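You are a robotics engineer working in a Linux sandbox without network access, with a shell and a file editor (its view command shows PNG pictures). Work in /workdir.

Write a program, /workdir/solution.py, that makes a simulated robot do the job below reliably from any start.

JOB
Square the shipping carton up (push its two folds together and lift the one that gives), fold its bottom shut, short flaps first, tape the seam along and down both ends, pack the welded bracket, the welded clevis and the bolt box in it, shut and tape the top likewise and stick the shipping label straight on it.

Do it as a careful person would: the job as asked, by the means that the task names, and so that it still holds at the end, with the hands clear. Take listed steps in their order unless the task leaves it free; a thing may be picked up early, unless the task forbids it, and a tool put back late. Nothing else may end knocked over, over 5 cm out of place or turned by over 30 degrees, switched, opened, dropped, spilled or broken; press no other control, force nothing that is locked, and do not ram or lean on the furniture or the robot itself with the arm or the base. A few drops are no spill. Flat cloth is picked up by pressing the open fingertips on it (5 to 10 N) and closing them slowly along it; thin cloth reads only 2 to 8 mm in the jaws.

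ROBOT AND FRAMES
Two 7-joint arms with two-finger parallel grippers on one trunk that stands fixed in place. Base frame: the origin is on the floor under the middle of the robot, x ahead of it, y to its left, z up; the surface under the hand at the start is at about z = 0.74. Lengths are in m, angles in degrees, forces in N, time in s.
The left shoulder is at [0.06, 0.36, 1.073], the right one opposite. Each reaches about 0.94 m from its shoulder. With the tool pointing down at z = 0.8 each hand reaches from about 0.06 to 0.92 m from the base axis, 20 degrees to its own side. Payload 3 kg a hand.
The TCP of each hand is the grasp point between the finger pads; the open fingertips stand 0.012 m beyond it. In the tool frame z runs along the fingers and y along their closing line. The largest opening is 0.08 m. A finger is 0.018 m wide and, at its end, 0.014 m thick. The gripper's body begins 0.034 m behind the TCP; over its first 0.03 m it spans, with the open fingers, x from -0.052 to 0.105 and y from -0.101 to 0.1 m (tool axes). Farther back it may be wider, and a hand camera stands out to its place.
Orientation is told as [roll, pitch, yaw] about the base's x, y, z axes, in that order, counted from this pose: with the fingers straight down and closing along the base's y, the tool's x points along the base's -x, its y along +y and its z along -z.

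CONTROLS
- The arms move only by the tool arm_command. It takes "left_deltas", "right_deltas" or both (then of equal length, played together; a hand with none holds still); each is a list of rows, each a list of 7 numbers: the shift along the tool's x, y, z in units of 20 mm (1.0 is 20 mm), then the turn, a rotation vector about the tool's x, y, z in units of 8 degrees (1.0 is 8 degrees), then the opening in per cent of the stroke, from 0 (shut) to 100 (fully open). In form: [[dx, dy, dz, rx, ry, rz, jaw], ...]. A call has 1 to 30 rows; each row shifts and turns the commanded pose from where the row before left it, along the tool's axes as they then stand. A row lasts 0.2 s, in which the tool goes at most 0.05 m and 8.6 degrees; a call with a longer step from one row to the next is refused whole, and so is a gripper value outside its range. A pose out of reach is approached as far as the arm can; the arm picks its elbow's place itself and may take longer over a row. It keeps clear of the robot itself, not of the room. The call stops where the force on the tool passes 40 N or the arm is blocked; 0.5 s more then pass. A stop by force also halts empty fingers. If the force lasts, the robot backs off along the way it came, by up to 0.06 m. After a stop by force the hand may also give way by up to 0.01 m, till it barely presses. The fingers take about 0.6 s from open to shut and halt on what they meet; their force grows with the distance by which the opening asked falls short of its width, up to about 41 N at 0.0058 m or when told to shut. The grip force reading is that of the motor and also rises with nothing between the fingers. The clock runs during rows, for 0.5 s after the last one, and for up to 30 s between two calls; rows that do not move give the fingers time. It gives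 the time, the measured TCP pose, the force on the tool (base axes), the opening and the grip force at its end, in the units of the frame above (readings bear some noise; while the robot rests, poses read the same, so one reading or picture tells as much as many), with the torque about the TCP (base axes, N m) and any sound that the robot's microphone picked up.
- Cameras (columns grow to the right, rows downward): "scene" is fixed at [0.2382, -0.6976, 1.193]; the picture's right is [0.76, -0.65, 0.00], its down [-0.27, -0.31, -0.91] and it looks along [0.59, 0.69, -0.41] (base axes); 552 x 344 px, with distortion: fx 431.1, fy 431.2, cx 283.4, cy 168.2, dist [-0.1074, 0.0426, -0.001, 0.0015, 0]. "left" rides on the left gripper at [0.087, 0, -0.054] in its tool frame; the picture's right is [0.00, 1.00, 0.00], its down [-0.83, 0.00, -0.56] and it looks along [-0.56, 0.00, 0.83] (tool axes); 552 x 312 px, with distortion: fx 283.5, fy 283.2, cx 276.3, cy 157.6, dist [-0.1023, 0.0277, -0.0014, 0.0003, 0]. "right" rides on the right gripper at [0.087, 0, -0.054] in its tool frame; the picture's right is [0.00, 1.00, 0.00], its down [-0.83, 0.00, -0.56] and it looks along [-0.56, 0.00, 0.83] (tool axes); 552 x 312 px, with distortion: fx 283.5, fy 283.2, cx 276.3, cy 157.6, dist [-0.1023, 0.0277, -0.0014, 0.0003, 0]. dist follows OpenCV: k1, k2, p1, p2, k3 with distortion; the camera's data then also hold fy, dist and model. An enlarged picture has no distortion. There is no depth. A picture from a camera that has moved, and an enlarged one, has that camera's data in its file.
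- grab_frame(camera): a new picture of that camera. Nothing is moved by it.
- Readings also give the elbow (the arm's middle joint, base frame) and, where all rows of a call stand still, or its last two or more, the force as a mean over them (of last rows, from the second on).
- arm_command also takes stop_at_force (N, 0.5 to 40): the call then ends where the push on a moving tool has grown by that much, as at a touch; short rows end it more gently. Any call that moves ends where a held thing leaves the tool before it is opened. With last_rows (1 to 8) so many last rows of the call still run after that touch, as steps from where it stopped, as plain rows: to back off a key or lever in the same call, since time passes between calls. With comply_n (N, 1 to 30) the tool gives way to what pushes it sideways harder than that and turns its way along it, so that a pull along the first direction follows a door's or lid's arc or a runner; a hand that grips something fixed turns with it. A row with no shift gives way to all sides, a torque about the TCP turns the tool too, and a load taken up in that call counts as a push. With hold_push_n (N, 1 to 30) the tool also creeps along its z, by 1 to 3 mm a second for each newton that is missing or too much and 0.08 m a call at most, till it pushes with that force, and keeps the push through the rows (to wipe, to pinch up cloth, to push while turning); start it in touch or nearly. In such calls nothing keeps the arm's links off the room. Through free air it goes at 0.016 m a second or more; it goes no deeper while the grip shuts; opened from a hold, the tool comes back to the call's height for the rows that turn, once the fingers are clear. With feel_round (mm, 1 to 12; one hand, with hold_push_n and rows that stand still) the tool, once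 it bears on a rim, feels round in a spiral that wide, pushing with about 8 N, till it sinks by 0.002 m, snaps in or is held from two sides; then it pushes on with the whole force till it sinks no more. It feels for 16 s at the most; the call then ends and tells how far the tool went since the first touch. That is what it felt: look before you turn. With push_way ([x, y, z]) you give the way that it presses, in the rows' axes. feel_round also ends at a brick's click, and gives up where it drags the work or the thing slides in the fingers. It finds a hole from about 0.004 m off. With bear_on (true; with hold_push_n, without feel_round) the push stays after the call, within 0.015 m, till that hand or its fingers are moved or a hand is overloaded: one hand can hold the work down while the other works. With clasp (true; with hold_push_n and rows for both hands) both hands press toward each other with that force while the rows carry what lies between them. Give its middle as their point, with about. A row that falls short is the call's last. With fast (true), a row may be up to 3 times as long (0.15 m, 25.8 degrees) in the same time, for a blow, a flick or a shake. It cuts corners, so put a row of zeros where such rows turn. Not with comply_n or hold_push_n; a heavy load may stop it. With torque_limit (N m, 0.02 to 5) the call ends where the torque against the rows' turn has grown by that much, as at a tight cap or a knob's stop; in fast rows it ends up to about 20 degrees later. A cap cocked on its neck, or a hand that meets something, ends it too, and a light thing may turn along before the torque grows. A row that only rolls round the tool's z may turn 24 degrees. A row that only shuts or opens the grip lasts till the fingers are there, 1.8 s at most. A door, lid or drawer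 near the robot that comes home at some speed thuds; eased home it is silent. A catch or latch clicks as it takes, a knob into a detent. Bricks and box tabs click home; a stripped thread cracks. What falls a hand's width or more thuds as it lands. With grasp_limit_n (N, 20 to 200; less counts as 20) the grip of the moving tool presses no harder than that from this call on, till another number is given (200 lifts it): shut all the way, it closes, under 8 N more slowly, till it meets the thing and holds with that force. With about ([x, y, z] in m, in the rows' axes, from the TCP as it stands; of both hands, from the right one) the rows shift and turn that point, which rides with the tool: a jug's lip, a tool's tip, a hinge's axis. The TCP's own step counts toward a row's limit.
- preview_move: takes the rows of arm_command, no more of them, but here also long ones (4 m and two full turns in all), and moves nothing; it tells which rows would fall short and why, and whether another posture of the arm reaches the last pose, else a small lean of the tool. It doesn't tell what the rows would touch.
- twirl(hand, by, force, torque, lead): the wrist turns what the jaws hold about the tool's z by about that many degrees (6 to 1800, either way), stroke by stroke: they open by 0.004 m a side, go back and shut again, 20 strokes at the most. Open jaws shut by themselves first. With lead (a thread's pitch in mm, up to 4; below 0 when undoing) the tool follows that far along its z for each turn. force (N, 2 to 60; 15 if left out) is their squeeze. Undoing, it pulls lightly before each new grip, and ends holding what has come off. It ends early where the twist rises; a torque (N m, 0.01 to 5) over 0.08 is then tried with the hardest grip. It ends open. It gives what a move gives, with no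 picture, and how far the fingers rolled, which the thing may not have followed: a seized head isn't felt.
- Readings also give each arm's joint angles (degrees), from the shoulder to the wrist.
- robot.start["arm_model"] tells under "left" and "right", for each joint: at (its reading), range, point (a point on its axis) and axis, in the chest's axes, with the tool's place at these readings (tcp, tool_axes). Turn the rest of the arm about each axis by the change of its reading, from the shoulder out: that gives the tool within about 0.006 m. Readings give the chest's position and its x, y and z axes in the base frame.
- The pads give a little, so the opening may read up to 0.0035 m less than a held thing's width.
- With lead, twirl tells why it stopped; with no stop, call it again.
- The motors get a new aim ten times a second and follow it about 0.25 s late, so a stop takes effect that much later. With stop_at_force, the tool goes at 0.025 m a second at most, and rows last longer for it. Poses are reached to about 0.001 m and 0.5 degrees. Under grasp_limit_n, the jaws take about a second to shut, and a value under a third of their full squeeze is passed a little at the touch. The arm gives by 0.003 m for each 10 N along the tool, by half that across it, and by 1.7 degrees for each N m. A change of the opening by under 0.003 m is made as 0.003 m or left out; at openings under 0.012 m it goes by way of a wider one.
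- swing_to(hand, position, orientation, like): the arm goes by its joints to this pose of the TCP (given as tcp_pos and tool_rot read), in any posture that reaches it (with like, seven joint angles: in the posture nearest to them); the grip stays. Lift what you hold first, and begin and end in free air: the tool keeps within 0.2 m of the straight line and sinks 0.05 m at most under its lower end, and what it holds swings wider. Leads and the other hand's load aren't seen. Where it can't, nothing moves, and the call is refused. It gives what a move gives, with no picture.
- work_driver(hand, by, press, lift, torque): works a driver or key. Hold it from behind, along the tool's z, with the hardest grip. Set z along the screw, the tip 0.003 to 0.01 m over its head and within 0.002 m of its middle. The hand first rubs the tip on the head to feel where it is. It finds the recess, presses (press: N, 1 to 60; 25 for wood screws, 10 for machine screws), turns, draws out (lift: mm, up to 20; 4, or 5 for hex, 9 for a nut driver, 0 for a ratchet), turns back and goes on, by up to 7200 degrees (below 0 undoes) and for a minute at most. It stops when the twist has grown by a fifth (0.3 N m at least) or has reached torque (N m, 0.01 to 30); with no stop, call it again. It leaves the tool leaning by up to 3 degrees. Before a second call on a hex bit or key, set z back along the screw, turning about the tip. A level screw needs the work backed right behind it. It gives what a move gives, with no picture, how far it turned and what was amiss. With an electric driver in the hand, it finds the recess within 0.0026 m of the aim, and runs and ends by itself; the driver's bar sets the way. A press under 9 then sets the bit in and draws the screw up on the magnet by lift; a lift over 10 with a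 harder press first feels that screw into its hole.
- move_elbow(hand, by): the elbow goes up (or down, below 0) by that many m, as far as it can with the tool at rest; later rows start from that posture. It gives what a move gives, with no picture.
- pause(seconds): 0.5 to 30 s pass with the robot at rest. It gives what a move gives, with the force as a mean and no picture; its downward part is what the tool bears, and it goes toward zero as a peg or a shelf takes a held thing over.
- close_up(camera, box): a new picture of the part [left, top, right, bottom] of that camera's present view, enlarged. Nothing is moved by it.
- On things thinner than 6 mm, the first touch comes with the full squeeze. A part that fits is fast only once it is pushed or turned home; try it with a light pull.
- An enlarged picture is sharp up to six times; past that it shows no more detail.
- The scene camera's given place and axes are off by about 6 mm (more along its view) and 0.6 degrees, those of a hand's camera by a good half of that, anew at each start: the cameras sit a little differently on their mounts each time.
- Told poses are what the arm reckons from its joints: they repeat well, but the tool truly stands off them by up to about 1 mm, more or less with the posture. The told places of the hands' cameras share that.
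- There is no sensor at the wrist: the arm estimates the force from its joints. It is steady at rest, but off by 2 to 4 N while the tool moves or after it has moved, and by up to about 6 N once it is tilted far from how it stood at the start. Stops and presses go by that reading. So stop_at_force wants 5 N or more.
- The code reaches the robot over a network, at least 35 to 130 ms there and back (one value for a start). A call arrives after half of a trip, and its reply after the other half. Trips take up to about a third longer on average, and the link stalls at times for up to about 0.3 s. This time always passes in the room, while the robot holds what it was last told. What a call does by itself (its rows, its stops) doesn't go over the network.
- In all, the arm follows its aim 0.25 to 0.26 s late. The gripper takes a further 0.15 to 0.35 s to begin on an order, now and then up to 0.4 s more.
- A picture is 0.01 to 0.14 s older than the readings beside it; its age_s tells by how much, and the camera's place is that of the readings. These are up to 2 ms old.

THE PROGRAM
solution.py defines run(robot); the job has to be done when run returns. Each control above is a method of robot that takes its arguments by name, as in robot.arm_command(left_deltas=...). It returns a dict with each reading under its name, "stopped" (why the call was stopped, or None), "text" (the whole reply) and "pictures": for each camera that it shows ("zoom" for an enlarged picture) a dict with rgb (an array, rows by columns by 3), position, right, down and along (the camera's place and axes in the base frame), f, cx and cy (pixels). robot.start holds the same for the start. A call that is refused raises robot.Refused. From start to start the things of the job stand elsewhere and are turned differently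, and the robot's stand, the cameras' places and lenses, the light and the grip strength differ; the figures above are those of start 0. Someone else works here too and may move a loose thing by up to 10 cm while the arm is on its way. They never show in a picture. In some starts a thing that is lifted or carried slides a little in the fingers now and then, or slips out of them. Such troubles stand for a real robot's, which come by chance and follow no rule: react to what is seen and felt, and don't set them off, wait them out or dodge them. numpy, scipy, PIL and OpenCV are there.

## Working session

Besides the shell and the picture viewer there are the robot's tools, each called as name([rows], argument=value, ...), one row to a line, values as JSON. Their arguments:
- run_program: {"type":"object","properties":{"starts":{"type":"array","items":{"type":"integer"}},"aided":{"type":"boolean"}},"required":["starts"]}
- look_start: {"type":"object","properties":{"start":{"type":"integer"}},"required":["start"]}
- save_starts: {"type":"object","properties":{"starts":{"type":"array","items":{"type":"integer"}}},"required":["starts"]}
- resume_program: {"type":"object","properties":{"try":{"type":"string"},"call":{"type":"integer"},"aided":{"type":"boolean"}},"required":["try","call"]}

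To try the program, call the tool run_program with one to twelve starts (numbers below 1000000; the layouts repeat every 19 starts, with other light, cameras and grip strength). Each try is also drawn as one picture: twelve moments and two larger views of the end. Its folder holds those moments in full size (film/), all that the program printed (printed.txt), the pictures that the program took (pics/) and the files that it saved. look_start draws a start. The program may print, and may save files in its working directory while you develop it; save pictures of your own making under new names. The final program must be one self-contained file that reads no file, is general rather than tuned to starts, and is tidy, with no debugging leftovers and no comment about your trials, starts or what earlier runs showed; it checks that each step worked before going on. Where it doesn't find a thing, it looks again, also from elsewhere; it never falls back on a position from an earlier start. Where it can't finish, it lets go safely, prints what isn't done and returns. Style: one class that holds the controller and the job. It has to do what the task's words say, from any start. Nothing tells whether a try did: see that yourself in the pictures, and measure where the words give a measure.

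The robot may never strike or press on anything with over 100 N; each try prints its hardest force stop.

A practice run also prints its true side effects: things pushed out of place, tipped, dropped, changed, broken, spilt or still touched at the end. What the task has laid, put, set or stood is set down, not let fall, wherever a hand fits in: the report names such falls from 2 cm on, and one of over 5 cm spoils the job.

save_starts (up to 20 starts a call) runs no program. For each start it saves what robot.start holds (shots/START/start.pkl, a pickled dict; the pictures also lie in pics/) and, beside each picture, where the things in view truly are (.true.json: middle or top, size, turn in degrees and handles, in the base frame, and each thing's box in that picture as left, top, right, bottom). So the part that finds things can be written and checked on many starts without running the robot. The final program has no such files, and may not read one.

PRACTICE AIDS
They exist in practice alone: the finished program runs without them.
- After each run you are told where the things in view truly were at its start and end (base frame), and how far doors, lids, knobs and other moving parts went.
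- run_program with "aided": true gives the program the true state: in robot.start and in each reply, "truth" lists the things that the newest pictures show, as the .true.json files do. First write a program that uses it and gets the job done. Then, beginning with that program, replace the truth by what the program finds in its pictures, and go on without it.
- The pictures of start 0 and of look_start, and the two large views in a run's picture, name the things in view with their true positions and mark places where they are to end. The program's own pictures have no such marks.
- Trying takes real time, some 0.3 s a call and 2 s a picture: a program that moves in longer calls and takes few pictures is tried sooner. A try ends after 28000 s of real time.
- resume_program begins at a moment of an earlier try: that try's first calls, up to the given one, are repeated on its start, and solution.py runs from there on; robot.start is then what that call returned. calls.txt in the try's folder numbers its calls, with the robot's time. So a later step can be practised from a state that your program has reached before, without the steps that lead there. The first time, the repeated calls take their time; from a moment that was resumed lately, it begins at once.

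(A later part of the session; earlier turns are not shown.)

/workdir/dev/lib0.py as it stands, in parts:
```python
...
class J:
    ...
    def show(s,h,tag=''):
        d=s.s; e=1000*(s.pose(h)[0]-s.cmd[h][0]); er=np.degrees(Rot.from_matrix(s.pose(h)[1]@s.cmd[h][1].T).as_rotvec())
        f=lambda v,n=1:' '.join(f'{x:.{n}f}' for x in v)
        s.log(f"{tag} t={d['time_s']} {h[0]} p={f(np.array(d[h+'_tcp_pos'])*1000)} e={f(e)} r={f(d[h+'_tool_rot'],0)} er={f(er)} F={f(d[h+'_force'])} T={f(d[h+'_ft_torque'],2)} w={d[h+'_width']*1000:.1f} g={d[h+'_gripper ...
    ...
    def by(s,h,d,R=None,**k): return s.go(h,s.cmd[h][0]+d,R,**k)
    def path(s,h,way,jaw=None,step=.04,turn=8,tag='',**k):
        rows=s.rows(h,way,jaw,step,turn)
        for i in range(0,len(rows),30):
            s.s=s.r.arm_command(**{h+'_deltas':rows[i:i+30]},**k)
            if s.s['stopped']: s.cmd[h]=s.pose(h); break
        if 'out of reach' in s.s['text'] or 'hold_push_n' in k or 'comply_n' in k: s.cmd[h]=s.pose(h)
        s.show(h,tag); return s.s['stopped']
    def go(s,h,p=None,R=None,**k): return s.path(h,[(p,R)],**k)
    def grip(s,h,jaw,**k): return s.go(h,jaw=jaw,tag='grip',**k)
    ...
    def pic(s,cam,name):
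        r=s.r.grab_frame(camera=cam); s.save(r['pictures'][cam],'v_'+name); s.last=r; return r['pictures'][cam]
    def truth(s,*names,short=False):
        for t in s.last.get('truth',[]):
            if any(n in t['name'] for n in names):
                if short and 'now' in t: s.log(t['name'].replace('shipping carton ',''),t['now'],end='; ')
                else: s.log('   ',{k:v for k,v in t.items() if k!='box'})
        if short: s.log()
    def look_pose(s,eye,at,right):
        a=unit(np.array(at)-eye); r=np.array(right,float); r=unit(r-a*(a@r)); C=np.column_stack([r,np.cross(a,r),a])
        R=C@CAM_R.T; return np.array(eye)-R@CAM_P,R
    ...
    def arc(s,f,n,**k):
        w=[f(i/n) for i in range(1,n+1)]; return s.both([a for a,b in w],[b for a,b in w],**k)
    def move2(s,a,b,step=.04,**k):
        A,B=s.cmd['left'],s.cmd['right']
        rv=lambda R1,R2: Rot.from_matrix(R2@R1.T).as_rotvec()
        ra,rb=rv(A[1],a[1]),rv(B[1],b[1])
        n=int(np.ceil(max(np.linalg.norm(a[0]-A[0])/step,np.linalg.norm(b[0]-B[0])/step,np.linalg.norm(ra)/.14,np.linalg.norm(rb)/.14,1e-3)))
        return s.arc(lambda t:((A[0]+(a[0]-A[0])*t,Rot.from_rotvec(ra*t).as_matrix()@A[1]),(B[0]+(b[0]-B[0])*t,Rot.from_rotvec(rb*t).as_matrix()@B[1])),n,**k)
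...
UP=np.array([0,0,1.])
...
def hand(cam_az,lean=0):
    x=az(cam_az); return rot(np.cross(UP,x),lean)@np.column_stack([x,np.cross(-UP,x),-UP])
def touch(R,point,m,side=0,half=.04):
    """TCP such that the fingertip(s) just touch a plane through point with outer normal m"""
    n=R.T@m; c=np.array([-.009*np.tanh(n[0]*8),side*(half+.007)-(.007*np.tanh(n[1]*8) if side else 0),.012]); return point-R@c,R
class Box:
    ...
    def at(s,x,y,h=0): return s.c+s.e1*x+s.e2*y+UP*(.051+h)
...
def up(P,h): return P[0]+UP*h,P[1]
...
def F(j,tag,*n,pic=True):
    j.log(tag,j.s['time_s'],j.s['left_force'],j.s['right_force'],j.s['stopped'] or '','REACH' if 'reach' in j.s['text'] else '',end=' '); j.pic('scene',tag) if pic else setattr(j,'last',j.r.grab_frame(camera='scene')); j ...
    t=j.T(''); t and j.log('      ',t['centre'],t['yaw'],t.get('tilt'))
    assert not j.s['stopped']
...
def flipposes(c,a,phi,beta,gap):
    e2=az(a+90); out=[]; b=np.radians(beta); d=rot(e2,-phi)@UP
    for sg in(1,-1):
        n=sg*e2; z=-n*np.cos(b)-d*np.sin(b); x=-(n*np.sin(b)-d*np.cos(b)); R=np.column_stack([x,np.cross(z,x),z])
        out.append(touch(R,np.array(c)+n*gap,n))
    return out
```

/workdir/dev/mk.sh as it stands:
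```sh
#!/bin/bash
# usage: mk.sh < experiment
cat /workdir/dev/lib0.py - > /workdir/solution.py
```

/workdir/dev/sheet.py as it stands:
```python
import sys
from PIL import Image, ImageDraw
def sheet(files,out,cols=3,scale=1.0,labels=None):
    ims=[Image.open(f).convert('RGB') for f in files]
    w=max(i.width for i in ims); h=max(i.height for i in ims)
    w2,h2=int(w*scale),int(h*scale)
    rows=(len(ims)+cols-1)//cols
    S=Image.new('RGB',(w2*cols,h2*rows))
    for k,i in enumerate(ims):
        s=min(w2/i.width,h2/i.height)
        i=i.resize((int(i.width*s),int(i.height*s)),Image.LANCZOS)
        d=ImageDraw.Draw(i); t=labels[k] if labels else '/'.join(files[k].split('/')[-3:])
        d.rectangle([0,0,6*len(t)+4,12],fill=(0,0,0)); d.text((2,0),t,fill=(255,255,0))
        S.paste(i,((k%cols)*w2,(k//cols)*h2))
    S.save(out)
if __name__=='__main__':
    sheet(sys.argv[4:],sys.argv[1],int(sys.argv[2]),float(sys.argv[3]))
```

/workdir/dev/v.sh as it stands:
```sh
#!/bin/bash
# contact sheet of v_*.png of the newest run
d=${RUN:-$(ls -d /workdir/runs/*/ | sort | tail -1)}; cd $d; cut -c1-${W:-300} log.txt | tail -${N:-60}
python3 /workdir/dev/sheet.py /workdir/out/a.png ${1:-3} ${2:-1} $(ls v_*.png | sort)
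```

```bash
cd /workdir; W=220 dev/v.sh 3 0.8
```

```text
 t=233.0 l p=620.6 -154.0 1062.0 e=0.0 0.0 0.0 r=2 11 -97 er=0.0 0.0 0.0 F=1.7 1.7 -0.4 T=-0.32 0.26 -0.05 w=80.0 g=0.1 q=40 61 22 25 -29 101 -50 taken
 t=233.0 r p=562.3 -359.2 1193.4 e=0.0 0.0 0.0 r=-142 90 108 er=0.0 0.0 0.0 F=-1.4 -2.9 -2.1 T=0.00 0.34 0.03 w=22.0 g=40.9 q=-33 -8 8 133 88 95 55 taken
gun down t=246.2 r p=694.6 -480.9 766.6 e=-0.2 1.1 -0.4 r=0 0 10 er=0.0 0.0 0.4 F=-0.9 -0.6 -2.5 T=0.08 0.31 0.16 w=22.0 g=40.8 q=-10 43 -1 103 1 34 -22
    {'name': 'red tape gun', 'centre': [0.744, -0.454, 0.769], 'size': [0.307, 0.125, 0.058], 'yaw': 10.0, 'tilt': 0, 'foot_top_z': [0.74, 0.798], 'handles': [[0.655, -0.488, 0.769]]}
a1 256.2 [-3.7, 0.6, 1.6] [-0.8, -1.7, 1.3]   back wall 89.8; right wall 90.2; left wall 90.2; 
       [0.62, -0.247, 0.866] -20.0 90
t t=258.0 l p=678.8 -88.3 834.6 e=2.1 3.7 0.4 r=-0 60 70 er=0.2 -0.1 -0.0 F=-3.3 8.6 1.8 T=0.05 -0.19 0.39 w=48.0 g=0.2 q=9 62 24 71 47 58 62
t t=258.0 r p=613.6 -262.9 834.7 e=-1.7 -1.9 0.5 r=-0 60 -110 er=-0.2 0.2 -0.0 F=-2.2 -7.6 2.0 T=0.05 0.05 -0.02 w=48.0 g=0.1 q=-2 28 -0 126 91 56 31
s t=259.2 l p=680.1 -88.5 834.7 e=5.4 9.2 0.5 r=-0 60 70 er=0.3 -0.3 0.2 F=-0.7 16.3 1.8 T=0.06 -0.20 0.24 w=48.0 g=0.8 q=9 62 24 71 47 58 62
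s t=259.2 r p=614.7 -263.1 835.0 e=-2.6 -7.8 0.8 r=-0 60 -110 er=-0.2 0.2 -0.1 F=-6.0 -16.8 3.2 T=0.14 0.09 0.05 w=48.0 g=0.1 q=-2 28 -0 126 91 56 31
a2 260.9 [1.8, 17.2, 1.2] [-5.9, -17.2, 0.6]   back wall 89.8; left wall 90.2; right wall 90.2; 
       [0.631, -0.241, 0.97] -20.0 90
b060 264.2 [-0.9, 15.7, 3.1] [-7.9, -16.6, 0.7]   back wall 89.8; left wall 90.2; right wall 90.2; 
       [0.61, -0.234, 0.956] -16.0 91
 t=264.2 l p=688.3 -81.7 936.4 e=5.3 10.0 -1.1 r=-80 28 3 er=0.3 -0.2 0.9 F=-0.9 15.7 3.1 T=0.15 0.05 0.54 w=48.0 g=0.5 q=-9 57 45 88 69 45 -13
 t=264.2 r p=632.5 -257.5 936.7 e=-2.8 -6.7 -0.8 r=80 29 -36 er=-0.0 0.2 -0.1 F=-7.9 -16.6 0.7 T=-0.15 0.15 0.12 w=48.0 g=0.0 q=-5 20 -0 132 109 71 -34
b120 267.4 [-4.9, 18.0, 3.2] [-3.1, -18.4, 0.1]   back wall 89.8; right wall 90.2; 
       [0.606, -0.235, 0.921] 166.0 90
 t=267.4 l p=678.2 -81.4 939.5 e=4.5 9.8 -0.5 r=-91 -30 -13 er=-0.6 -0.2 0.0 F=-4.9 18.0 3.2 T=-0.07 0.18 0.43 w=48.0 g=1.0 q=-12 66 49 80 57 60 -68
 t=267.4 r p=635.7 -256.7 938.3 e=-0.6 -7.9 -1.7 r=90 -30 -14 er=-0.3 0.1 -0.5 F=-3.1 -18.4 0.1 T=-0.09 0.20 -0.17 w=48.0 g=0.2 q=-7 30 -3 120 94 89 -90
b180 270.7 [-4.6, 18.3, -0.3] [0.1, -17.5, -0.1]   back wall 89.8; right wall 90.2; 
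       [0.643, -0.245, 0.893] 169.0 90
 t=270.7 l p=673.2 -77.9 941.6 e=3.6 9.5 -0.5 r=-0 -45 -100 er=0.3 0.1 -0.2 F=-4.6 18.3 -0.3 T=-0.01 -0.29 -0.22 w=48.4 g=1.9 q=-0 46 38 88 25 42 -93
 t=270.7 r p=640.7 -261.3 942.9 e=0.3 -8.7 0.8 r=0 -45 80 er=-0.3 0.1 -0.5 F=0.1 -17.5 -0.1 T=0.26 0.02 -0.26 w=48.0 g=1.2 q=7 17 -7 121 63 54 -124
c0 273.1 [-1.8, 18.2, 8.5] [-4.5, -18.4, 10.6]   back wall 89.8; right wall 90.2; 
       [0.643, -0.245, 0.792] 170.0 90
 t=273.1 l p=673.7 -78.5 837.0 e=4.1 8.9 4.9 r=-1 -45 -100 er=0.1 0.4 -0.3 F=-1.8 18.2 8.5 T=-0.29 0.00 -0.06 w=48.0 g=0.1 q=2 58 36 85 24 37 -98
 t=273.1 r p=640.5 -261.7 838.6 e=0.1 -9.1 6.5 r=-0 -45 80 er=0.1 -0.2 -0.3 F=-4.5 -18.4 10.6 T=0.34 -0.05 -0.17 w=48.0 g=0.0 q=7 29 -6 118 72 50 -136
c1 274.6 [-0.1, 18.2, 6.3] [-2.8, -19.6, 10.2]   back wall 89.8; right wall 90.2; 
       [0.643, -0.245, 0.792] 170.0 90
 t=274.6 l p=674.2 -78.4 828.5 e=4.6 9.0 4.4 r=-0 -45 -100 er=0.1 0.3 -0.2 F=-0.1 18.2 6.3 T=-0.10 0.07 -0.23 w=48.0 g=0.1 q=2 59 36 84 24 36 -98
 t=274.6 r p=640.8 -261.3 829.9 e=0.4 -8.7 5.8 r=-0 -45 80 er=0.1 -0.2 -0.4 F=-2.8 -19.6 10.2 T=0.41 -0.08 -0.17 w=48.0 g=0.0 q=6 30 -6 118 73 50 -137
c2 278.4 [-3.2, 1.3, 0.4] [-0.7, -1.0, 0.3]       {'name': 'shipping carton', 'centre': [0.642, -0.244, 0.792], 'size': [0.22, 0.101, 0.004], 'yaw': 170.0, 'tilt': 90, 'foot_top_z': [0.742, 0.843]}
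back top flap 1.0; front top flap 0.4; back wall 89.8; right top flap 0.0; left top flap 0.0; back bottom flap 90.1; front bottom flap 90.2; right wall 90.2; 
       [0.642, -0.244, 0.792] 170.0 90
    {'name': 'welded bracket', 'centre': [0.712, 0.127, 0.759], 'size': [0.08, 0.05, 0.038], 'yaw': -101.0, 'tilt': 0, 'foot_top_z': [0.74, 0.778]}
    {'name': 'welded clevis', 'centre': [0.706, 0.284, 0.759], 'size': [0.066, 0.048, 0.039], 'yaw': 32.0, 'tilt': 0, 'foot_top_z': [0.74, 0.779]}
    {'name': 'bolt box', 'centre': [0.58, 0.118, 0.756], 'size': [0.07, 0.045, 0.032], 'yaw': 147.0, 'tilt': 0, 'foot_top_z': [0.74, 0.772]}
```

View /workdir/out/a.png

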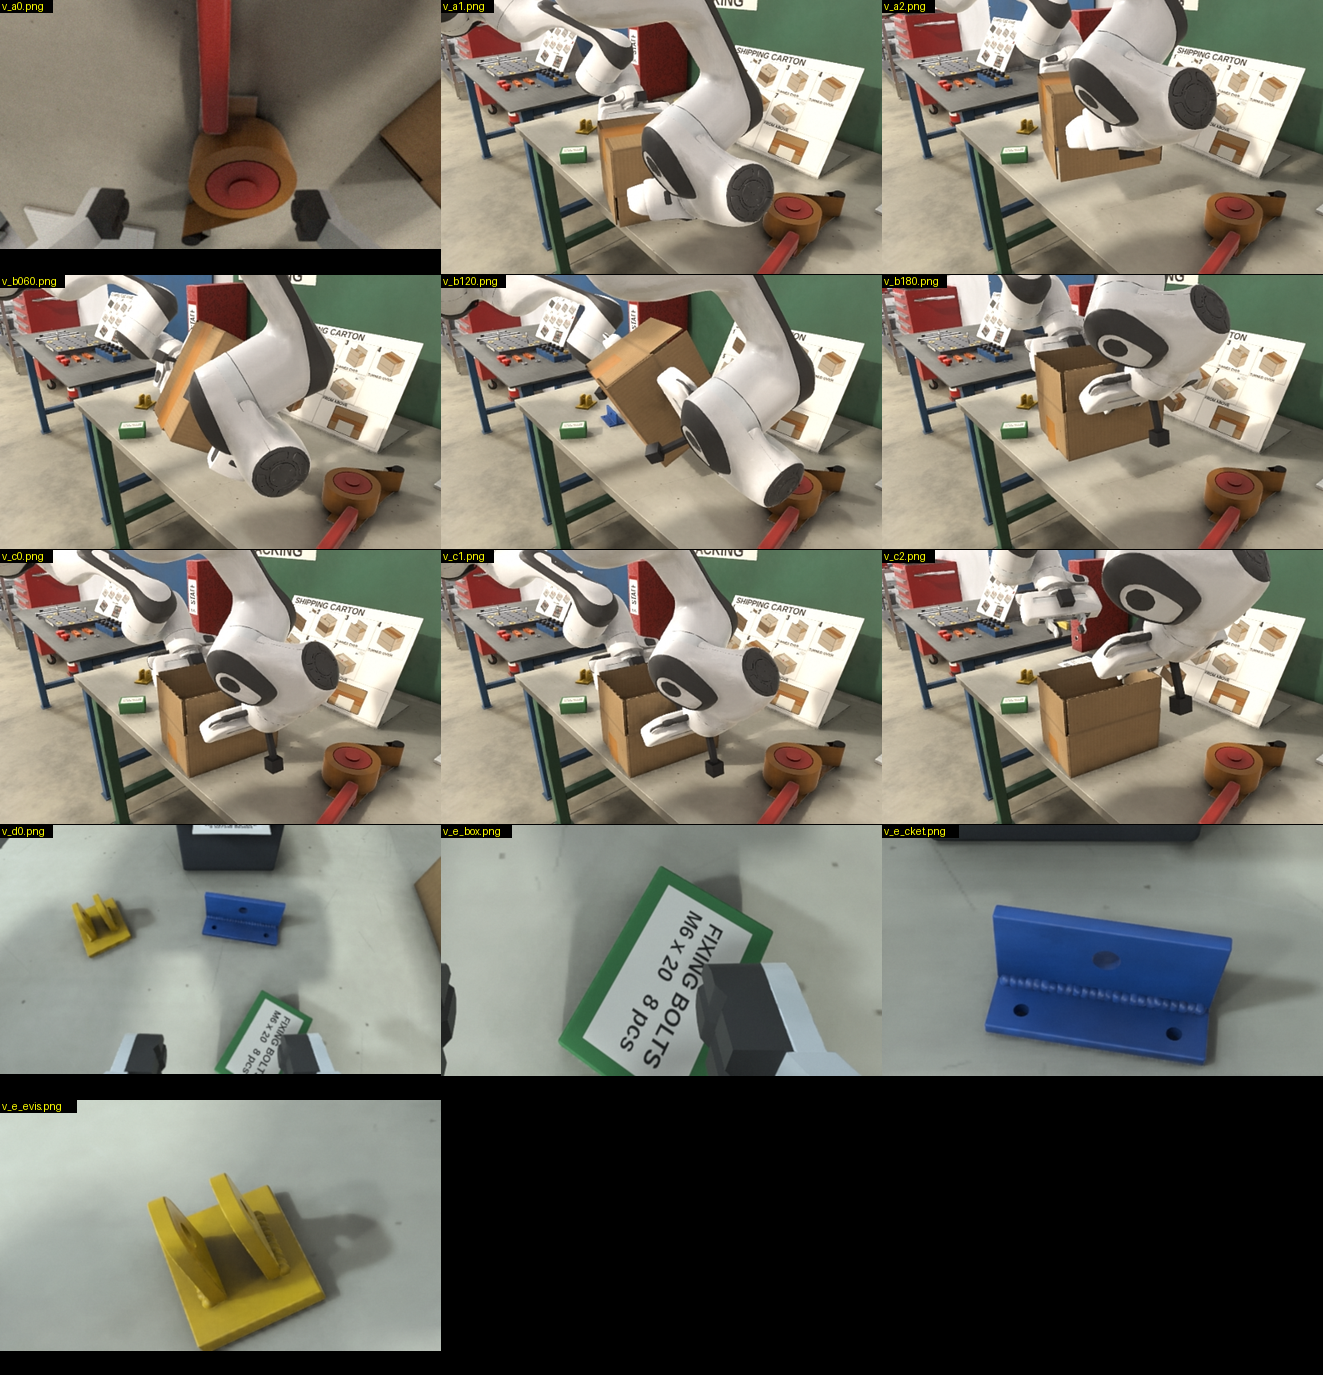

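```bash
cd /workdir
tail -8 runs/036_start0/calls.txt
cat >> dev/lib0.py <<'E'
def spread(B,sg,s,r=.058,off=0,lean=15):
    t=np.radians(s); n=B.e2*sg; d=n*np.sin(t)+UP*np.cos(t); m=-n*np.cos(t)+UP*np.sin(t)
    return touch(hand(B.a+90*sg,lean),B.at(0,sg*.075)+r*d+m*(.002+off),m)
E
dev/mk.sh <<'E'
def run(robot):
    j=J(robot); show=j.show; j.show=lambda *a:None
    B=Box([.6553,-.1687],-10,.792); j.jaw={'left':80,'right':80}
    S=lambda s,**k:(spread(B,1,s,**k),spread(B,-1,s,**k))
    j.move2(*[up(P,.06) for P in S(0,off=.012)]); j.move2(*S(0,off=.012),step=.02); F(j,'a0','top flap'); s0=0
    for s in(30,60,90,110,125,135,145):
        j.arc(lambda t:S(s0+(s-s0)*t),6); s0=s; F(j,'b%03d'%s,'top flap',pic=s in(90,135))
        if j.s['left_force'][2]>14: break
    j.arc(lambda t:S(s0-60*t),8); j.move2(*[up(P,.08) for P in S(s0-60)]); F(j,'c0','top flap')
E
```

```text
212 276.9 s arm_command
213 278.4 s arm_command
214 278.5 s grab_frame
215 282.8 s arm_command
216 282.8 s grab_frame
217 283.1 s close_up
218 283.4 s close_up
219 283.7 s close_up
```

resume_program(try="036_start0", call=214, aided=true)

```text
start 0: the program ran to its end; ended at 299 s after 20 calls; force stops 0; side effects: none; picture: runs/037_start0/film.png
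truly, at the start (base frame, m): shipping carton middle [0.73, -0.075, 0.742], turned -90.0 degrees; welded bracket middle [0.712, 0.127, 0.759], turned -101.0 degrees; shipping carton inside top [0.685, -0.075, 0.818], turned -90.0 degrees; welded clevis middle [0.706, 0.284, 0.759], turned 32.0 degrees; bolt box middle [0.587, 0.106, 0.756], turned 147.0 degrees; shipping label middle [0.82, 0.14, 0.815], turned -90.0 degrees; shipping carton back bottom flap middle [0.641, -0.225, 0.751], turned to 0.0 degrees (shut 90.0, open 0.0); shipping carton right bottom flap middle [0.645, -0.26, 0.744], turned to -0.0 degrees (shut 90.0, open 0.0); shipping carton back wall middle [0.73, -0.225, 0.751], turned to 178.0 degrees (shut 90.0, open 0.0); shipping carton right wall middle [0.73, -0.26, 0.744], turned to 2.0 degrees (shut 90.0, open 0.0); shipping carton front bottom flap middle [0.641, -0.075, 0.742], turned to 0.0 degrees (shut 90.0, open 0.0); shipping carton left bottom flap middle [0.645, -0.04, 0.748], turned to 0.0 degrees (shut 90.0, open 0.0); shipping carton back top flap middle [0.819, -0.225, 0.751], turned to 0.0 degrees (shut 90.0, open 0.0); shipping carton right top flap middle [0.815, -0.26, 0.744], turned to -0.0 degrees (shut 90.0, open 0.0); label feeder middle [0.846, 0.14, 0.777], turned -90.0 degrees; shipping carton left wall middle [0.73, -0.04, 0.748], turned to 2.0 degrees (shut 90.0, open 0.0)
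truly, at the end (base frame, m): shipping carton middle [0.642, -0.244, 0.792], turned 171.0 degrees; welded clevis middle [0.706, 0.284, 0.759], turned 32.0 degrees; bolt box middle [0.58, 0.118, 0.756], turned 147.0 degrees; shipping label middle [0.82, 0.14, 0.815], turned -90.0 degrees; shipping carton front top flap middle [0.636, -0.281, 0.851], turned to -78.4 degrees (shut 90.0, open 0.0); shipping carton back top flap middle [0.674, -0.055, 0.851], turned to -78.3 degrees (shut 90.0, open 0.0); shipping carton back wall middle [0.668, -0.092, 0.792], turned to 89.8 degrees (shut 90.0, open 0.0); shipping carton left top flap middle [0.765, -0.186, 0.877], turned to 0.0 degrees (shut 90.0, open 0.0); shipping carton right top flap middle [0.545, -0.15, 0.877], turned to 0.0 degrees (shut 90.0, open 0.0); shipping carton front bottom flap middle [0.648, -0.206, 0.742], turned to 90.1 degrees (shut 90.0, open 0.0); shipping carton back bottom flap middle [0.662, -0.13, 0.742], turned to 90.0 degrees (shut 90.0, open 0.0); shipping carton left wall middle [0.765, -0.186, 0.792], turned to 90.2 degrees (shut 90.0, open 0.0); shipping carton right wall middle [0.545, -0.15, 0.792], turned to 90.2 degrees (shut 90.0, open 0.0); shipping carton left bottom flap middle [0.728, -0.18, 0.745], turned to 89.8 degrees (shut 90.0, open 0.0); shipping carton right bottom flap middle [0.582, -0.156, 0.745], turned to 89.8 degrees (shut 90.0, open 0.0); red tape gun middle [0.744, -0.454, 0.769], turned 10.0 degrees
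truly, parts that move: shipping carton back bottom flap turns from 90 (shut) to 0 (open) degrees: 0 at the start, 0 to 90.3 on the way, 90 at the end; shipping carton right bottom flap turns from 90 (shut) to 0 (open) degrees: -0 at the start, -0 to 90 on the way, 89.8 at the end; shipping carton back wall turns from 90 (shut) to 0 (open) degrees: 178 at the start, 89.8 to 178 on the way, 89.8 at the end; shipping carton right wall turns from 90 (shut) to 0 (open) degrees: 2 at the start, 2 to 90.2 on the way, 90.2 at the end; shipping carton front bottom flap turns from 90 (shut) to 0 (open) degrees: 0 at the start, 0 to 90.2 on the way, 90.1 at the end; shipping carton left bottom flap turns from 90 (shut) to 0 (open) degrees: 0 at the start, 0 to 90 on the way, 89.8 at the end; shipping carton back top flap turns from 90 (shut) to 0 (open) degrees: 0 at the start, -143.7 to 1 on the way, -78.3 at the end; shipping carton right top flap turns from 90 (shut) to 0 (open) degrees: -0 at the start, -0 to -0 on the way, 0 at the end
```

```bash
cd /workdir; W=220 dev/v.sh 2 0.8; tail -2 runs/037_start0/calls.txt
```

```text
a0 281.4 [-2.1, 2.2, 0.9] [-0.7, 0.0, 0.8]   front top flap 0.4; back top flap 1.0; left top flap 0.0; right top flap 0.0; 
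       [0.642, -0.244, 0.792] 170.0 90
b030 283.4 [-4.4, -3.2, 3.9] [1.1, 5.8, 2.5]   front top flap -25.7; back top flap -23.3; left top flap 0.0; right top flap 0.0; 
       [0.641, -0.244, 0.792] 170.0 90
b060 285.3 [-3.0, 0.1, 6.9] [-0.9, 2.2, 6.1]   back top flap -53.6; front top flap -56.0; left top flap 0.0; right top flap 0.0; 
       [0.641, -0.244, 0.792] 170.0 90
b090 287.1 [-2.9, 4.5, 5.5] [-3.5, 0.5, 6.1]   back top flap -86.2; front top flap -86.7; right top flap 0.0; 
       [0.641, -0.244, 0.792] 170.0 90
b110 289.1 [-3.1, -0.5, 6.1] [-0.3, 2.0, 6.6]   back top flap -106.4; front top flap -107.9; right top flap 0.0; 
       [0.641, -0.244, 0.792] 170.0 90
b125 291.0 [-1.9, 3.3, 6.8] [-1.0, 0.1, 5.6]   back top flap -122.6; front top flap -123.1; right top flap 0.0; 
       [0.641, -0.244, 0.792] 170.0 90
b135 292.8 [-3.4, 5.2, 6.0] [-1.2, -1.7, 4.1]   back top flap -133.2; front top flap -133.1; right top flap 0.0; 
       [0.641, -0.244, 0.792] 170.0 90
b145 294.9 [-4.0, 5.2, 5.8] [-0.9, -1.8, 3.5]   back top flap -143.7; front top flap -143.0; right top flap 0.0; 
       [0.641, -0.244, 0.792] 170.0 90
c0 298.8 [-1.2, 1.5, -0.6] [-0.6, -0.4, 0.4]   front top flap -78.4; back top flap -78.3; left top flap 0.0; right top flap 0.0; 
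       [0.642, -0.244, 0.792] 171.0 90
233 298.8 s arm_command
234 298.8 s grab_frame
```

View /workdir/out/a.png

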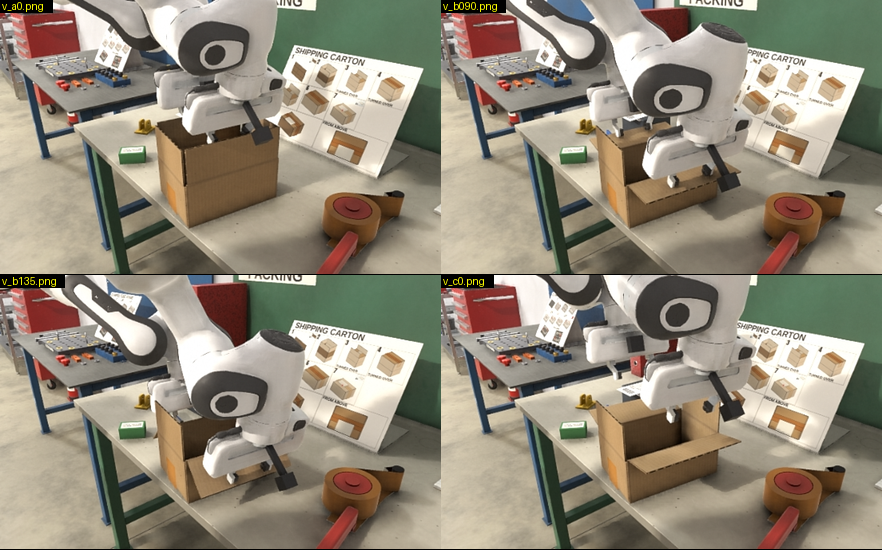

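```bash
cd /workdir
dev/mk.sh <<'E'
def run(robot):
    j=J(robot); show=j.show; j.show=lambda *a:None
    B=Box([.655,-.1687],-9.5,.792); j.jaw={'left':100,'right':100}
    j.move2(([.55,.2,1.05],hand(180)),([.6,-.25,1.05],hand(180)))
    def yawto(h,p,a0,a1): j.path(h,[(j.cmd[h][0]+(p-j.cmd[h][0])*t,hand(a0+(a1-a0)*t)) for t in(.34,.67,1)])
    def pick(h,c,yaw,top,w):
        a=180+(yaw+90)%180-90; p=np.r_[c,top-.007+.012]; j.jaw[h]=w
        yawto(h,p+[0,0,.1],180,a); j.go(h,p,step=.02); j.grip(h,0); show(h,'got'); j.by(h,[0,0,.03],step=.01); return a
    def put(name,a,slot,cam,w):
        j.go('right',np.r_[j.cmd['right'][0][:2],.99]); p=B.at(*slot,0); yawto('right',np.r_[p[:2],.99],a,cam); show('right','over')
        j.go('right',np.r_[p[:2],.835],step=.02); F(j,name+'0','top flap',pic=False)
        for z in(.818,.811,.807):
            j.go('right',np.r_[p[:2],z],step=.004); F(j,name+'1','top flap',pic=False); show('right')
        j.pic('right',name+'2'); j.truth('weld','bolt'); j.grip('right',w); show('right','open'); j.pic('right',name+'3'); j.truth('weld','bolt')
        j.go('right',np.r_[p[:2],.99],step=.03); yawto('right',np.array([.6,-.1,1.02]),cam,180)
    a=pick('right',[.58,.118],147,.772,90); put('a',a,(-.048,0),B.a+360,75)
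    for n,c,yaw,top,w,slot in(('b',[.712,.127],-101,.778,45,(.046,.029)),('c',[.706,.284],32,.779,75,(.046,-.029))):
        j.go('right',[.6,-.25,1.05]); a=pick('left',c,yaw,top,w); p=np.array([.6,.08,top+.005]); yawto('left',p+[0,0,.03],a,180); j.go('left',p,step=.01); j.grip('left',w); j.by('left',[0,0,.1]); j.go('left',[.5,.36,1.05])
        j.go('right',[.6,.05,1.0]); a=pick('right',p[:2],0,top,w); put(n,a,slot,B.a+180,w)
    j.go('right',*j.look_pose(B.at(-.02,0,.25),B.at(0,0,-.1),-B.e2)); j.pic('right','d'); j.truth('weld','bolt'); F(j,'e','top flap')
E
```

```text
(no output)
```

resume_program(try="037_start0", call=234, aided=true)

```text
start 0: the program ran to its end; ended at 421 s after 83 calls; force stops 0; side effects: none; picture: runs/038_start0/film.png
truly, at the start (base frame, m): shipping carton middle [0.73, -0.075, 0.742], turned -90.0 degrees; welded bracket middle [0.712, 0.127, 0.759], turned -101.0 degrees; shipping carton inside top [0.685, -0.075, 0.818], turned -90.0 degrees; welded clevis middle [0.706, 0.284, 0.759], turned 32.0 degrees; bolt box middle [0.587, 0.106, 0.756], turned 147.0 degrees; shipping label middle [0.82, 0.14, 0.815], turned -90.0 degrees; shipping carton back bottom flap middle [0.641, -0.225, 0.751], turned to 0.0 degrees (shut 90.0, open 0.0); shipping carton right bottom flap middle [0.645, -0.26, 0.744], turned to -0.0 degrees (shut 90.0, open 0.0); shipping carton back wall middle [0.73, -0.225, 0.751], turned to 178.0 degrees (shut 90.0, open 0.0); shipping carton right wall middle [0.73, -0.26, 0.744], turned to 2.0 degrees (shut 90.0, open 0.0); shipping carton front bottom flap middle [0.641, -0.075, 0.742], turned to 0.0 degrees (shut 90.0, open 0.0); shipping carton left bottom flap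 middle [0.645, -0.04, 0.748], turned to 0.0 degrees (shut 90.0, open 0.0); shipping carton back top flap middle [0.819, -0.225, 0.751], turned to 0.0 degrees (shut 90.0, open 0.0); shipping carton right top flap middle [0.815, -0.26, 0.744], turned to -0.0 degrees (shut 90.0, open 0.0); label feeder middle [0.846, 0.14, 0.777], turned -90.0 degrees; shipping carton left wall middle [0.73, -0.04, 0.748], turned to 2.0 degrees (shut 90.0, open 0.0)
truly, at the end (base frame, m): shipping carton middle [0.647, -0.259, 0.792], turned 176.0 degrees; welded bracket middle [0.708, -0.149, 0.766], turned 171.0 degrees; shipping carton inside top [0.651, -0.183, 0.748], turned 176.0 degrees; welded clevis middle [0.589, -0.005, 0.759], turned 0.0 degrees; bolt box middle [0.536, 0.135, 0.756], turned 117.0 degrees; shipping label middle [0.82, 0.14, 0.815], turned -90.0 degrees; shipping carton right top flap middle [0.54, -0.176, 0.877], turned to 0.0 degrees (shut 90.0, open 0.0); shipping carton back top flap middle [0.659, -0.069, 0.851], turned to -77.8 degrees (shut 90.0, open 0.0); shipping carton front top flap middle [0.644, -0.297, 0.851], turned to -78.4 degrees (shut 90.0, open 0.0); shipping carton left top flap middle [0.763, -0.189, 0.877], turned to 0.0 degrees (shut 90.0, open 0.0); shipping carton right wall middle [0.54, -0.176, 0.792], turned to 90.2 degrees (shut 90.0, open 0.0); shipping carton back wall middle [0.657, -0.106, 0.792], turned to 89.8 degrees (shut 90.0, open 0.0); shipping carton right bottom flap middle [0.578, -0.178, 0.745], turned to 89.7 degrees (shut 90.0, open 0.0); shipping carton back bottom flap middle [0.654, -0.144, 0.742], turned to 90.0 degrees (shut 90.0, open 0.0); shipping carton left wall middle [0.763, -0.189, 0.792],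 turned to 90.2 degrees (shut 90.0, open 0.0); shipping carton front bottom flap middle [0.649, -0.221, 0.742], turned to 90.0 degrees (shut 90.0, open 0.0)
truly, parts that move: shipping carton back bottom flap turns from 90 (shut) to 0 (open) degrees: 0 at the start, 0 to 90 on the way, 90 at the end; shipping carton right bottom flap turns from 90 (shut) to 0 (open) degrees: -0 at the start, -0 to 89.8 on the way, 89.7 at the end; shipping carton back wall turns from 90 (shut) to 0 (open) degrees: 178 at the start, 89.8 to 178 on the way, 89.8 at the end; shipping carton right wall turns from 90 (shut) to 0 (open) degrees: 2 at the start, 2 to 90.2 on the way, 90.2 at the end; shipping carton front bottom flap turns from 90 (shut) to 0 (open) degrees: 0 at the start, 0 to 90.2 on the way, 90 at the end; shipping carton left bottom flap turns from 90 (shut) to 0 (open) degrees: 0 at the start, 0 to 89.8 on the way, 89.7 at the end; shipping carton back top flap turns from 90 (shut) to 0 (open) degrees: 0 at the start, -143.7 to 1 on the way, -77.8 at the end; shipping carton right top flap turns from 90 (shut) to 0 (open) degrees: -0 at the start, -0 to -0 on the way, 0 at the end
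```

```bash
cd /workdir; N=70 W=170 dev/v.sh 3 0.7; tail -2 runs/038_start0/calls.txt
```

```text
got t=307.1 r p=584.9 58.1 905.6 e=0.0 -0.1 0.1 r=0 -0 -28 er=0.0 0.0 0.0 F=-1.2 0.1 -0.2 T=0.08 -0.03 0.17 w=0.0 g=31.6 q=46 32 -8 98 6 50 63
over t=314.6 r p=607.2 -160.7 989.0 e=-0.5 0.1 -1.0 r=-0 0 171 er=0.2 -0.0 0.1 F=0.1 -0.2 0.2 T=0.08 0.10 0.14 w=0.0 g=31.9 q=6 11 15 117 -4 52 -148
a0 316.9 [1.2, 1.7, 2.0] [-1.1, 0.9, -1.0]   right top flap 0.0; front top flap -78.4; back top flap -78.3; left top flap 0.0; 
       [0.642, -0.244, 0.792] 171.0 90
a1 318.6 [1.1, 1.7, 1.9] [-1.3, -0.8, 1.1]   right top flap 0.0; front top flap -78.4; back top flap -78.3; left top flap 0.0; 
       [0.642, -0.244, 0.792] 171.0 90
 t=318.6 r p=606.7 -160.7 816.6 e=-1.0 0.1 -1.4 r=-0 0 170 er=0.1 -0.0 -0.1 F=-1.3 -0.8 1.1 T=0.20 -0.08 0.24 w=0.0 g=31.7 q=10 29 10 120 -9 31 -144
a1 319.6 [1.1, 1.7, 1.9] [-1.5, -1.7, 5.7]   right top flap 0.0; front top flap -80.8; back top flap -78.5; left top flap 0.0; 
       [0.643, -0.243, 0.792] 171.0 90
 t=319.6 r p=608.0 -160.3 812.7 e=0.3 0.5 1.7 r=-0 0 170 er=0.1 -0.2 -0.3 F=-1.5 -1.7 5.7 T=0.04 -0.08 0.16 w=0.0 g=31.3 q=10 30 10 120 -9 31 -144
a1 320.4 [1.1, 1.6, 1.9] [-1.6, -0.1, 10.8]   right top flap 0.0; front top flap -87.6; back top flap -84.4; left top flap 0.0; 
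       [0.643, -0.243, 0.792] 171.0 90
 t=320.4 r p=607.9 -159.8 811.1 e=0.2 1.0 4.1 r=-0 0 170 er=0.3 -0.2 -0.2 F=-1.6 -0.1 10.8 T=0.09 0.13 0.17 w=0.0 g=31.7 q=10 30 10 120 -9 30 -144
    {'name': 'welded clevis', 'centre': [0.706, 0.284, 0.759], 'size': [0.066, 0.048, 0.039], 'yaw': 32.0, 'tilt': 0, 'foot_top_z': [0.74, 0.779]}
    {'name': 'bolt box', 'centre': [0.58, 0.118, 0.756], 'size': [0.07, 0.045, 0.032], 'yaw': 147.0, 'tilt': 0, 'foot_top_z': [0.74, 0.772]}
open t=323.0 r p=608.2 -159.9 812.5 e=0.5 0.9 5.5 r=-0 0 170 er=0.0 -0.3 -0.3 F=-1.9 0.3 2.7 T=0.10 -0.09 0.19 w=60.5 g=0.0 q=10 30 10 120 -9 31 -144
    {'name': 'welded clevis', 'centre': [0.706, 0.284, 0.759], 'size': [0.066, 0.048, 0.039], 'yaw': 32.0, 'tilt': 0, 'foot_top_z': [0.74, 0.779]}
    {'name': 'bolt box', 'centre': [0.58, 0.118, 0.756], 'size': [0.07, 0.045, 0.032], 'yaw': 147.0, 'tilt': 0, 'foot_top_z': [0.74, 0.772]}
got t=338.9 l p=713.7 126.4 783.4 e=1.7 -0.6 0.4 r=0 0 79 er=-0.1 0.1 -0.1 F=0.9 1.3 1.8 T=-0.27 -0.08 -0.01 w=5.6 g=40.9 q=21 48 -1 90 1 42 98
got t=356.9 r p=600.4 80.8 781.9 e=0.4 0.8 -1.1 r=0 0 -0 er=0.3 -0.0 -0.1 F=-0.2 -0.7 0.5 T=0.12 0.02 0.10 w=5.6 g=41.0 q=36 49 4 90 -5 42 42
over t=362.0 r p=704.7 -147.1 987.6 e=-0.5 0.6 -2.4 r=0 0 -10 er=0.2 0.1 -0.1 F=0.1 1.0 -2.1 T=-0.03 0.04 0.11 w=5.6 g=40.6 q=19 27 -1 93 1 60 28
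b0 364.3 [-0.3, 2.3, 1.4] [-0.4, -1.3, -1.5]   left top flap 0.0; back top flap -77.9; front top flap -78.2; 
       [0.645, -0.254, 0.792] 176.0 90
b1 365.9 [-0.3, 2.4, 1.5] [-0.5, -0.1, -1.3]   left top flap 0.0; back top flap -82.5; front top flap -78.2; right top flap 0.0; 
       [0.645, -0.254, 0.792] 176.0 90
 t=365.9 r p=704.4 -147.2 816.3 e=-0.8 0.5 -1.7 r=0 0 -10 er=0.2 -0.0 -0.1 F=-0.5 -0.1 -1.3 T=0.31 -0.03 0.27 w=5.6 g=41.3 q=19 42 -0 96 1 42 27
b1 367.0 [-0.3, 2.4, 1.5] [0.3, -0.1, 0.0]   left top flap 0.0; back top flap -89.6; front top flap -78.2; right top flap 0.0; 
       [0.645, -0.254, 0.792] 176.0 90
 t=367.0 r p=704.5 -146.9 809.9 e=-0.7 0.8 -1.1 r=0 -0 -10 er=0.4 -0.2 -0.1 F=0.3 -0.1 0.0 T=0.41 -0.05 0.22 w=5.6 g=41.0 q=18 42 -0 96 1 41 27
b1 367.8 [-0.2, 2.4, 1.5] [-3.1, -1.3, 6.6]   left top flap 0.0; back top flap -88.7; front top flap -78.2; right top flap 0.0; 
       [0.646, -0.254, 0.793] 176.0 90
 t=367.8 r p=704.9 -146.1 809.2 e=-0.3 1.6 2.2 r=1 -0 -9 er=0.9 -0.5 0.1 F=-3.1 -1.3 6.6 T=0.75 -0.22 0.30 w=5.6 g=40.9 q=18 42 0 96 1 40 27
    {'name': 'welded bracket', 'centre': [0.707, -0.146, 0.786], 'size': [0.08, 0.05, 0.038], 'yaw': 171.0, 'tilt': 1, 'foot_top_z': [0.767, 0.806]}
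    {'name': 'welded clevis', 'centre': [0.706, 0.284, 0.759], 'size': [0.066, 0.048, 0.039], 'yaw': 32.0, 'tilt': 0, 'foot_top_z': [0.74, 0.779]}
    {'name': 'bolt box', 'centre': [0.544, 0.138, 0.756], 'size': [0.07, 0.045, 0.032], 'yaw': 129.0, 'tilt': 0, 'foot_top_z': [0.74, 0.772]}
open t=369.8 r p=704.6 -146.6 810.1 e=-0.6 1.1 3.1 r=1 -0 -9 er=1.2 -0.4 0.1 F=-0.6 -1.2 1.8 T=0.30 -0.01 0.14 w=35.7 g=0.0 q=18 42 0 96 1 40 27
    {'name': 'welded bracket', 'centre': [0.708, -0.144, 0.766], 'size': [0.08, 0.05, 0.038], 'yaw': 171.0, 'tilt': 0, 'foot_top_z': [0.747, 0.785]}
    {'name': 'welded clevis', 'centre': [0.706, 0.284, 0.759], 'size': [0.066, 0.048, 0.039], 'yaw': 32.0, 'tilt': 0, 'foot_top_z': [0.74, 0.779]}
    {'name': 'bolt box', 'centre': [0.544, 0.138, 0.756], 'size': [0.07, 0.045, 0.032], 'yaw': 129.0, 'tilt': 0, 'foot_top_z': [0.74, 0.772]}
got t=381.4 l p=707.8 283.5 783.8 e=1.8 -0.5 -0.2 r=-0 0 32 er=-0.1 -0.1 -0.2 F=0.2 1.0 0.2 T=-0.26 0.08 -0.01 w=27.6 g=40.9 q=1 42 6 102 -6 36 42
got t=398.5 r p=600.2 81.1 782.3 e=0.2 1.1 -1.7 r=0 0 -0 er=0.1 -0.0 -0.1 F=-0.6 -0.8 1.2 T=0.12 -0.12 0.21 w=0.0 g=31.5 q=34 49 6 90 -7 42 43
over t=403.6 r p=694.9 -205.0 986.9 e=-0.7 -0.1 -3.1 r=0 0 -10 er=0.4 0.0 -0.0 F=-1.1 0.4 -0.4 T=0.14 -0.02 0.20 w=0.0 g=31.7 q=14 23 0 100 0 57 23
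c0 405.7 [-1.2, 2.2, 0.0] [-1.1, -0.1, 0.1]   left top flap 0.0; front top flap -77.8; back top flap -77.9; 
       [0.648, -0.253, 0.792] 178.0 90
c1 407.4 [-1.1, 2.3, 0.0] [-1.4, -0.4, 2.5]   left top flap 0.0; front top flap -83.3; back top flap -77.9; 
       [0.648, -0.253, 0.792] 178.0 90
 t=407.4 r p=694.6 -204.3 815.5 e=-1.0 0.6 -2.5 r=0 0 -10 er=0.2 -0.0 0.0 F=-1.4 -0.4 2.5 T=0.05 -0.15 0.20 w=0.0 g=32.2 q=14 38 0 103 0 39 23
c1 408.4 [-1.1, 2.3, 0.0] [-0.4, -0.7, 5.4]   left top flap 0.0; front top flap -90.1; back top flap -77.9; 
       [0.648, -0.253, 0.792] 178.0 90
 t=408.4 r p=695.0 -204.7 810.3 e=-0.6 0.2 -0.7 r=0 -0 -10 er=-0.0 -0.2 -0.1 F=-0.4 -0.7 5.4 T=-0.22 0.11 0.21 w=0.0 g=31.9 q=14 39 -0 103 0 38 23
c1 409.2 [-1.1, 2.3, 0.0] [-3.0, -3.0, 11.7]   left top flap 0.0; front top flap -90.1; back top flap -77.9; 
       [0.648, -0.253, 0.792] 178.0 90
 t=409.2 r p=695.3 -205.0 809.8 e=-0.3 -0.1 2.8 r=-0 -0 -10 er=-0.5 -0.3 -0.3 F=-3.0 -3.0 11.7 T=-0.38 0.05 0.13 w=0.0 g=32.0 q=14 39 -0 103 -0 38 24
    {'name': 'welded bracket', 'centre': [0.707, -0.144, 0.766], 'size': [0.08, 0.05, 0.038], 'yaw': 172.0, 'tilt': 0, 'foot_top_z': [0.747, 0.785]}
    {'name': 'welded clevis', 'centre': [0.589, -0.005, 0.759], 'size': [0.066, 0.048, 0.039], 'yaw': 0.0, 'tilt': 0, 'foot_top_z': [0.74, 0.779]}
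    {'name': 'bolt box', 'centre': [0.536, 0.135, 0.756], 'size': [0.07, 0.045, 0.032], 'yaw': 117.0, 'tilt': 0, 'foot_top_z': [0.74, 0.772]}
open t=411.7 r p=695.0 -204.2 810.7 e=-0.6 0.7 3.7 r=-1 -1 -10 er=-1.1 -0.4 -0.3 F=-1.5 -0.8 2.5 T=0.02 0.09 0.21 w=60.5 g=0.1 q=15 39 -1 103 -1 38 25
    {'name': 'welded bracket', 'centre': [0.708, -0.148, 0.766], 'size': [0.08, 0.05, 0.038], 'yaw': 171.0, 'tilt': 0, 'foot_top_z': [0.747, 0.785]}
    {'name': 'welded clevis', 'centre': [0.589, -0.005, 0.759], 'size': [0.066, 0.048, 0.039], 'yaw': 0.0, 'tilt': 0, 'foot_top_z': [0.74, 0.779]}
    {'name': 'bolt box', 'centre': [0.536, 0.135, 0.756], 'size': [0.07, 0.045, 0.032], 'yaw': 117.0, 'tilt': 0, 'foot_top_z': [0.74, 0.772]}
    {'name': 'welded bracket', 'centre': [0.708, -0.149, 0.766], 'size': [0.08, 0.05, 0.038], 'yaw': 171.0, 'tilt': 0, 'foot_top_z': [0.747, 0.785]}
    {'name': 'welded clevis', 'centre': [0.589, -0.005, 0.759], 'size': [0.066, 0.048, 0.039], 'yaw': 0.0, 'tilt': 0, 'foot_top_z': [0.74, 0.779]}
    {'name': 'bolt box', 'centre': [0.536, 0.135, 0.756], 'size': [0.07, 0.045, 0.032], 'yaw': 117.0, 'tilt': 0, 'foot_top_z': [0.74, 0.772]}
e 420.6 [-0.7, 2.1, 0.3] [-2.4, -0.1, -0.3]   right top flap 0.0; back top flap -77.8; front top flap -78.4; left top flap 0.0; 
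       [0.647, -0.259, 0.792] 176.0 90
316 420.7 s grab_frame
317 421.0 s grab_frame
```

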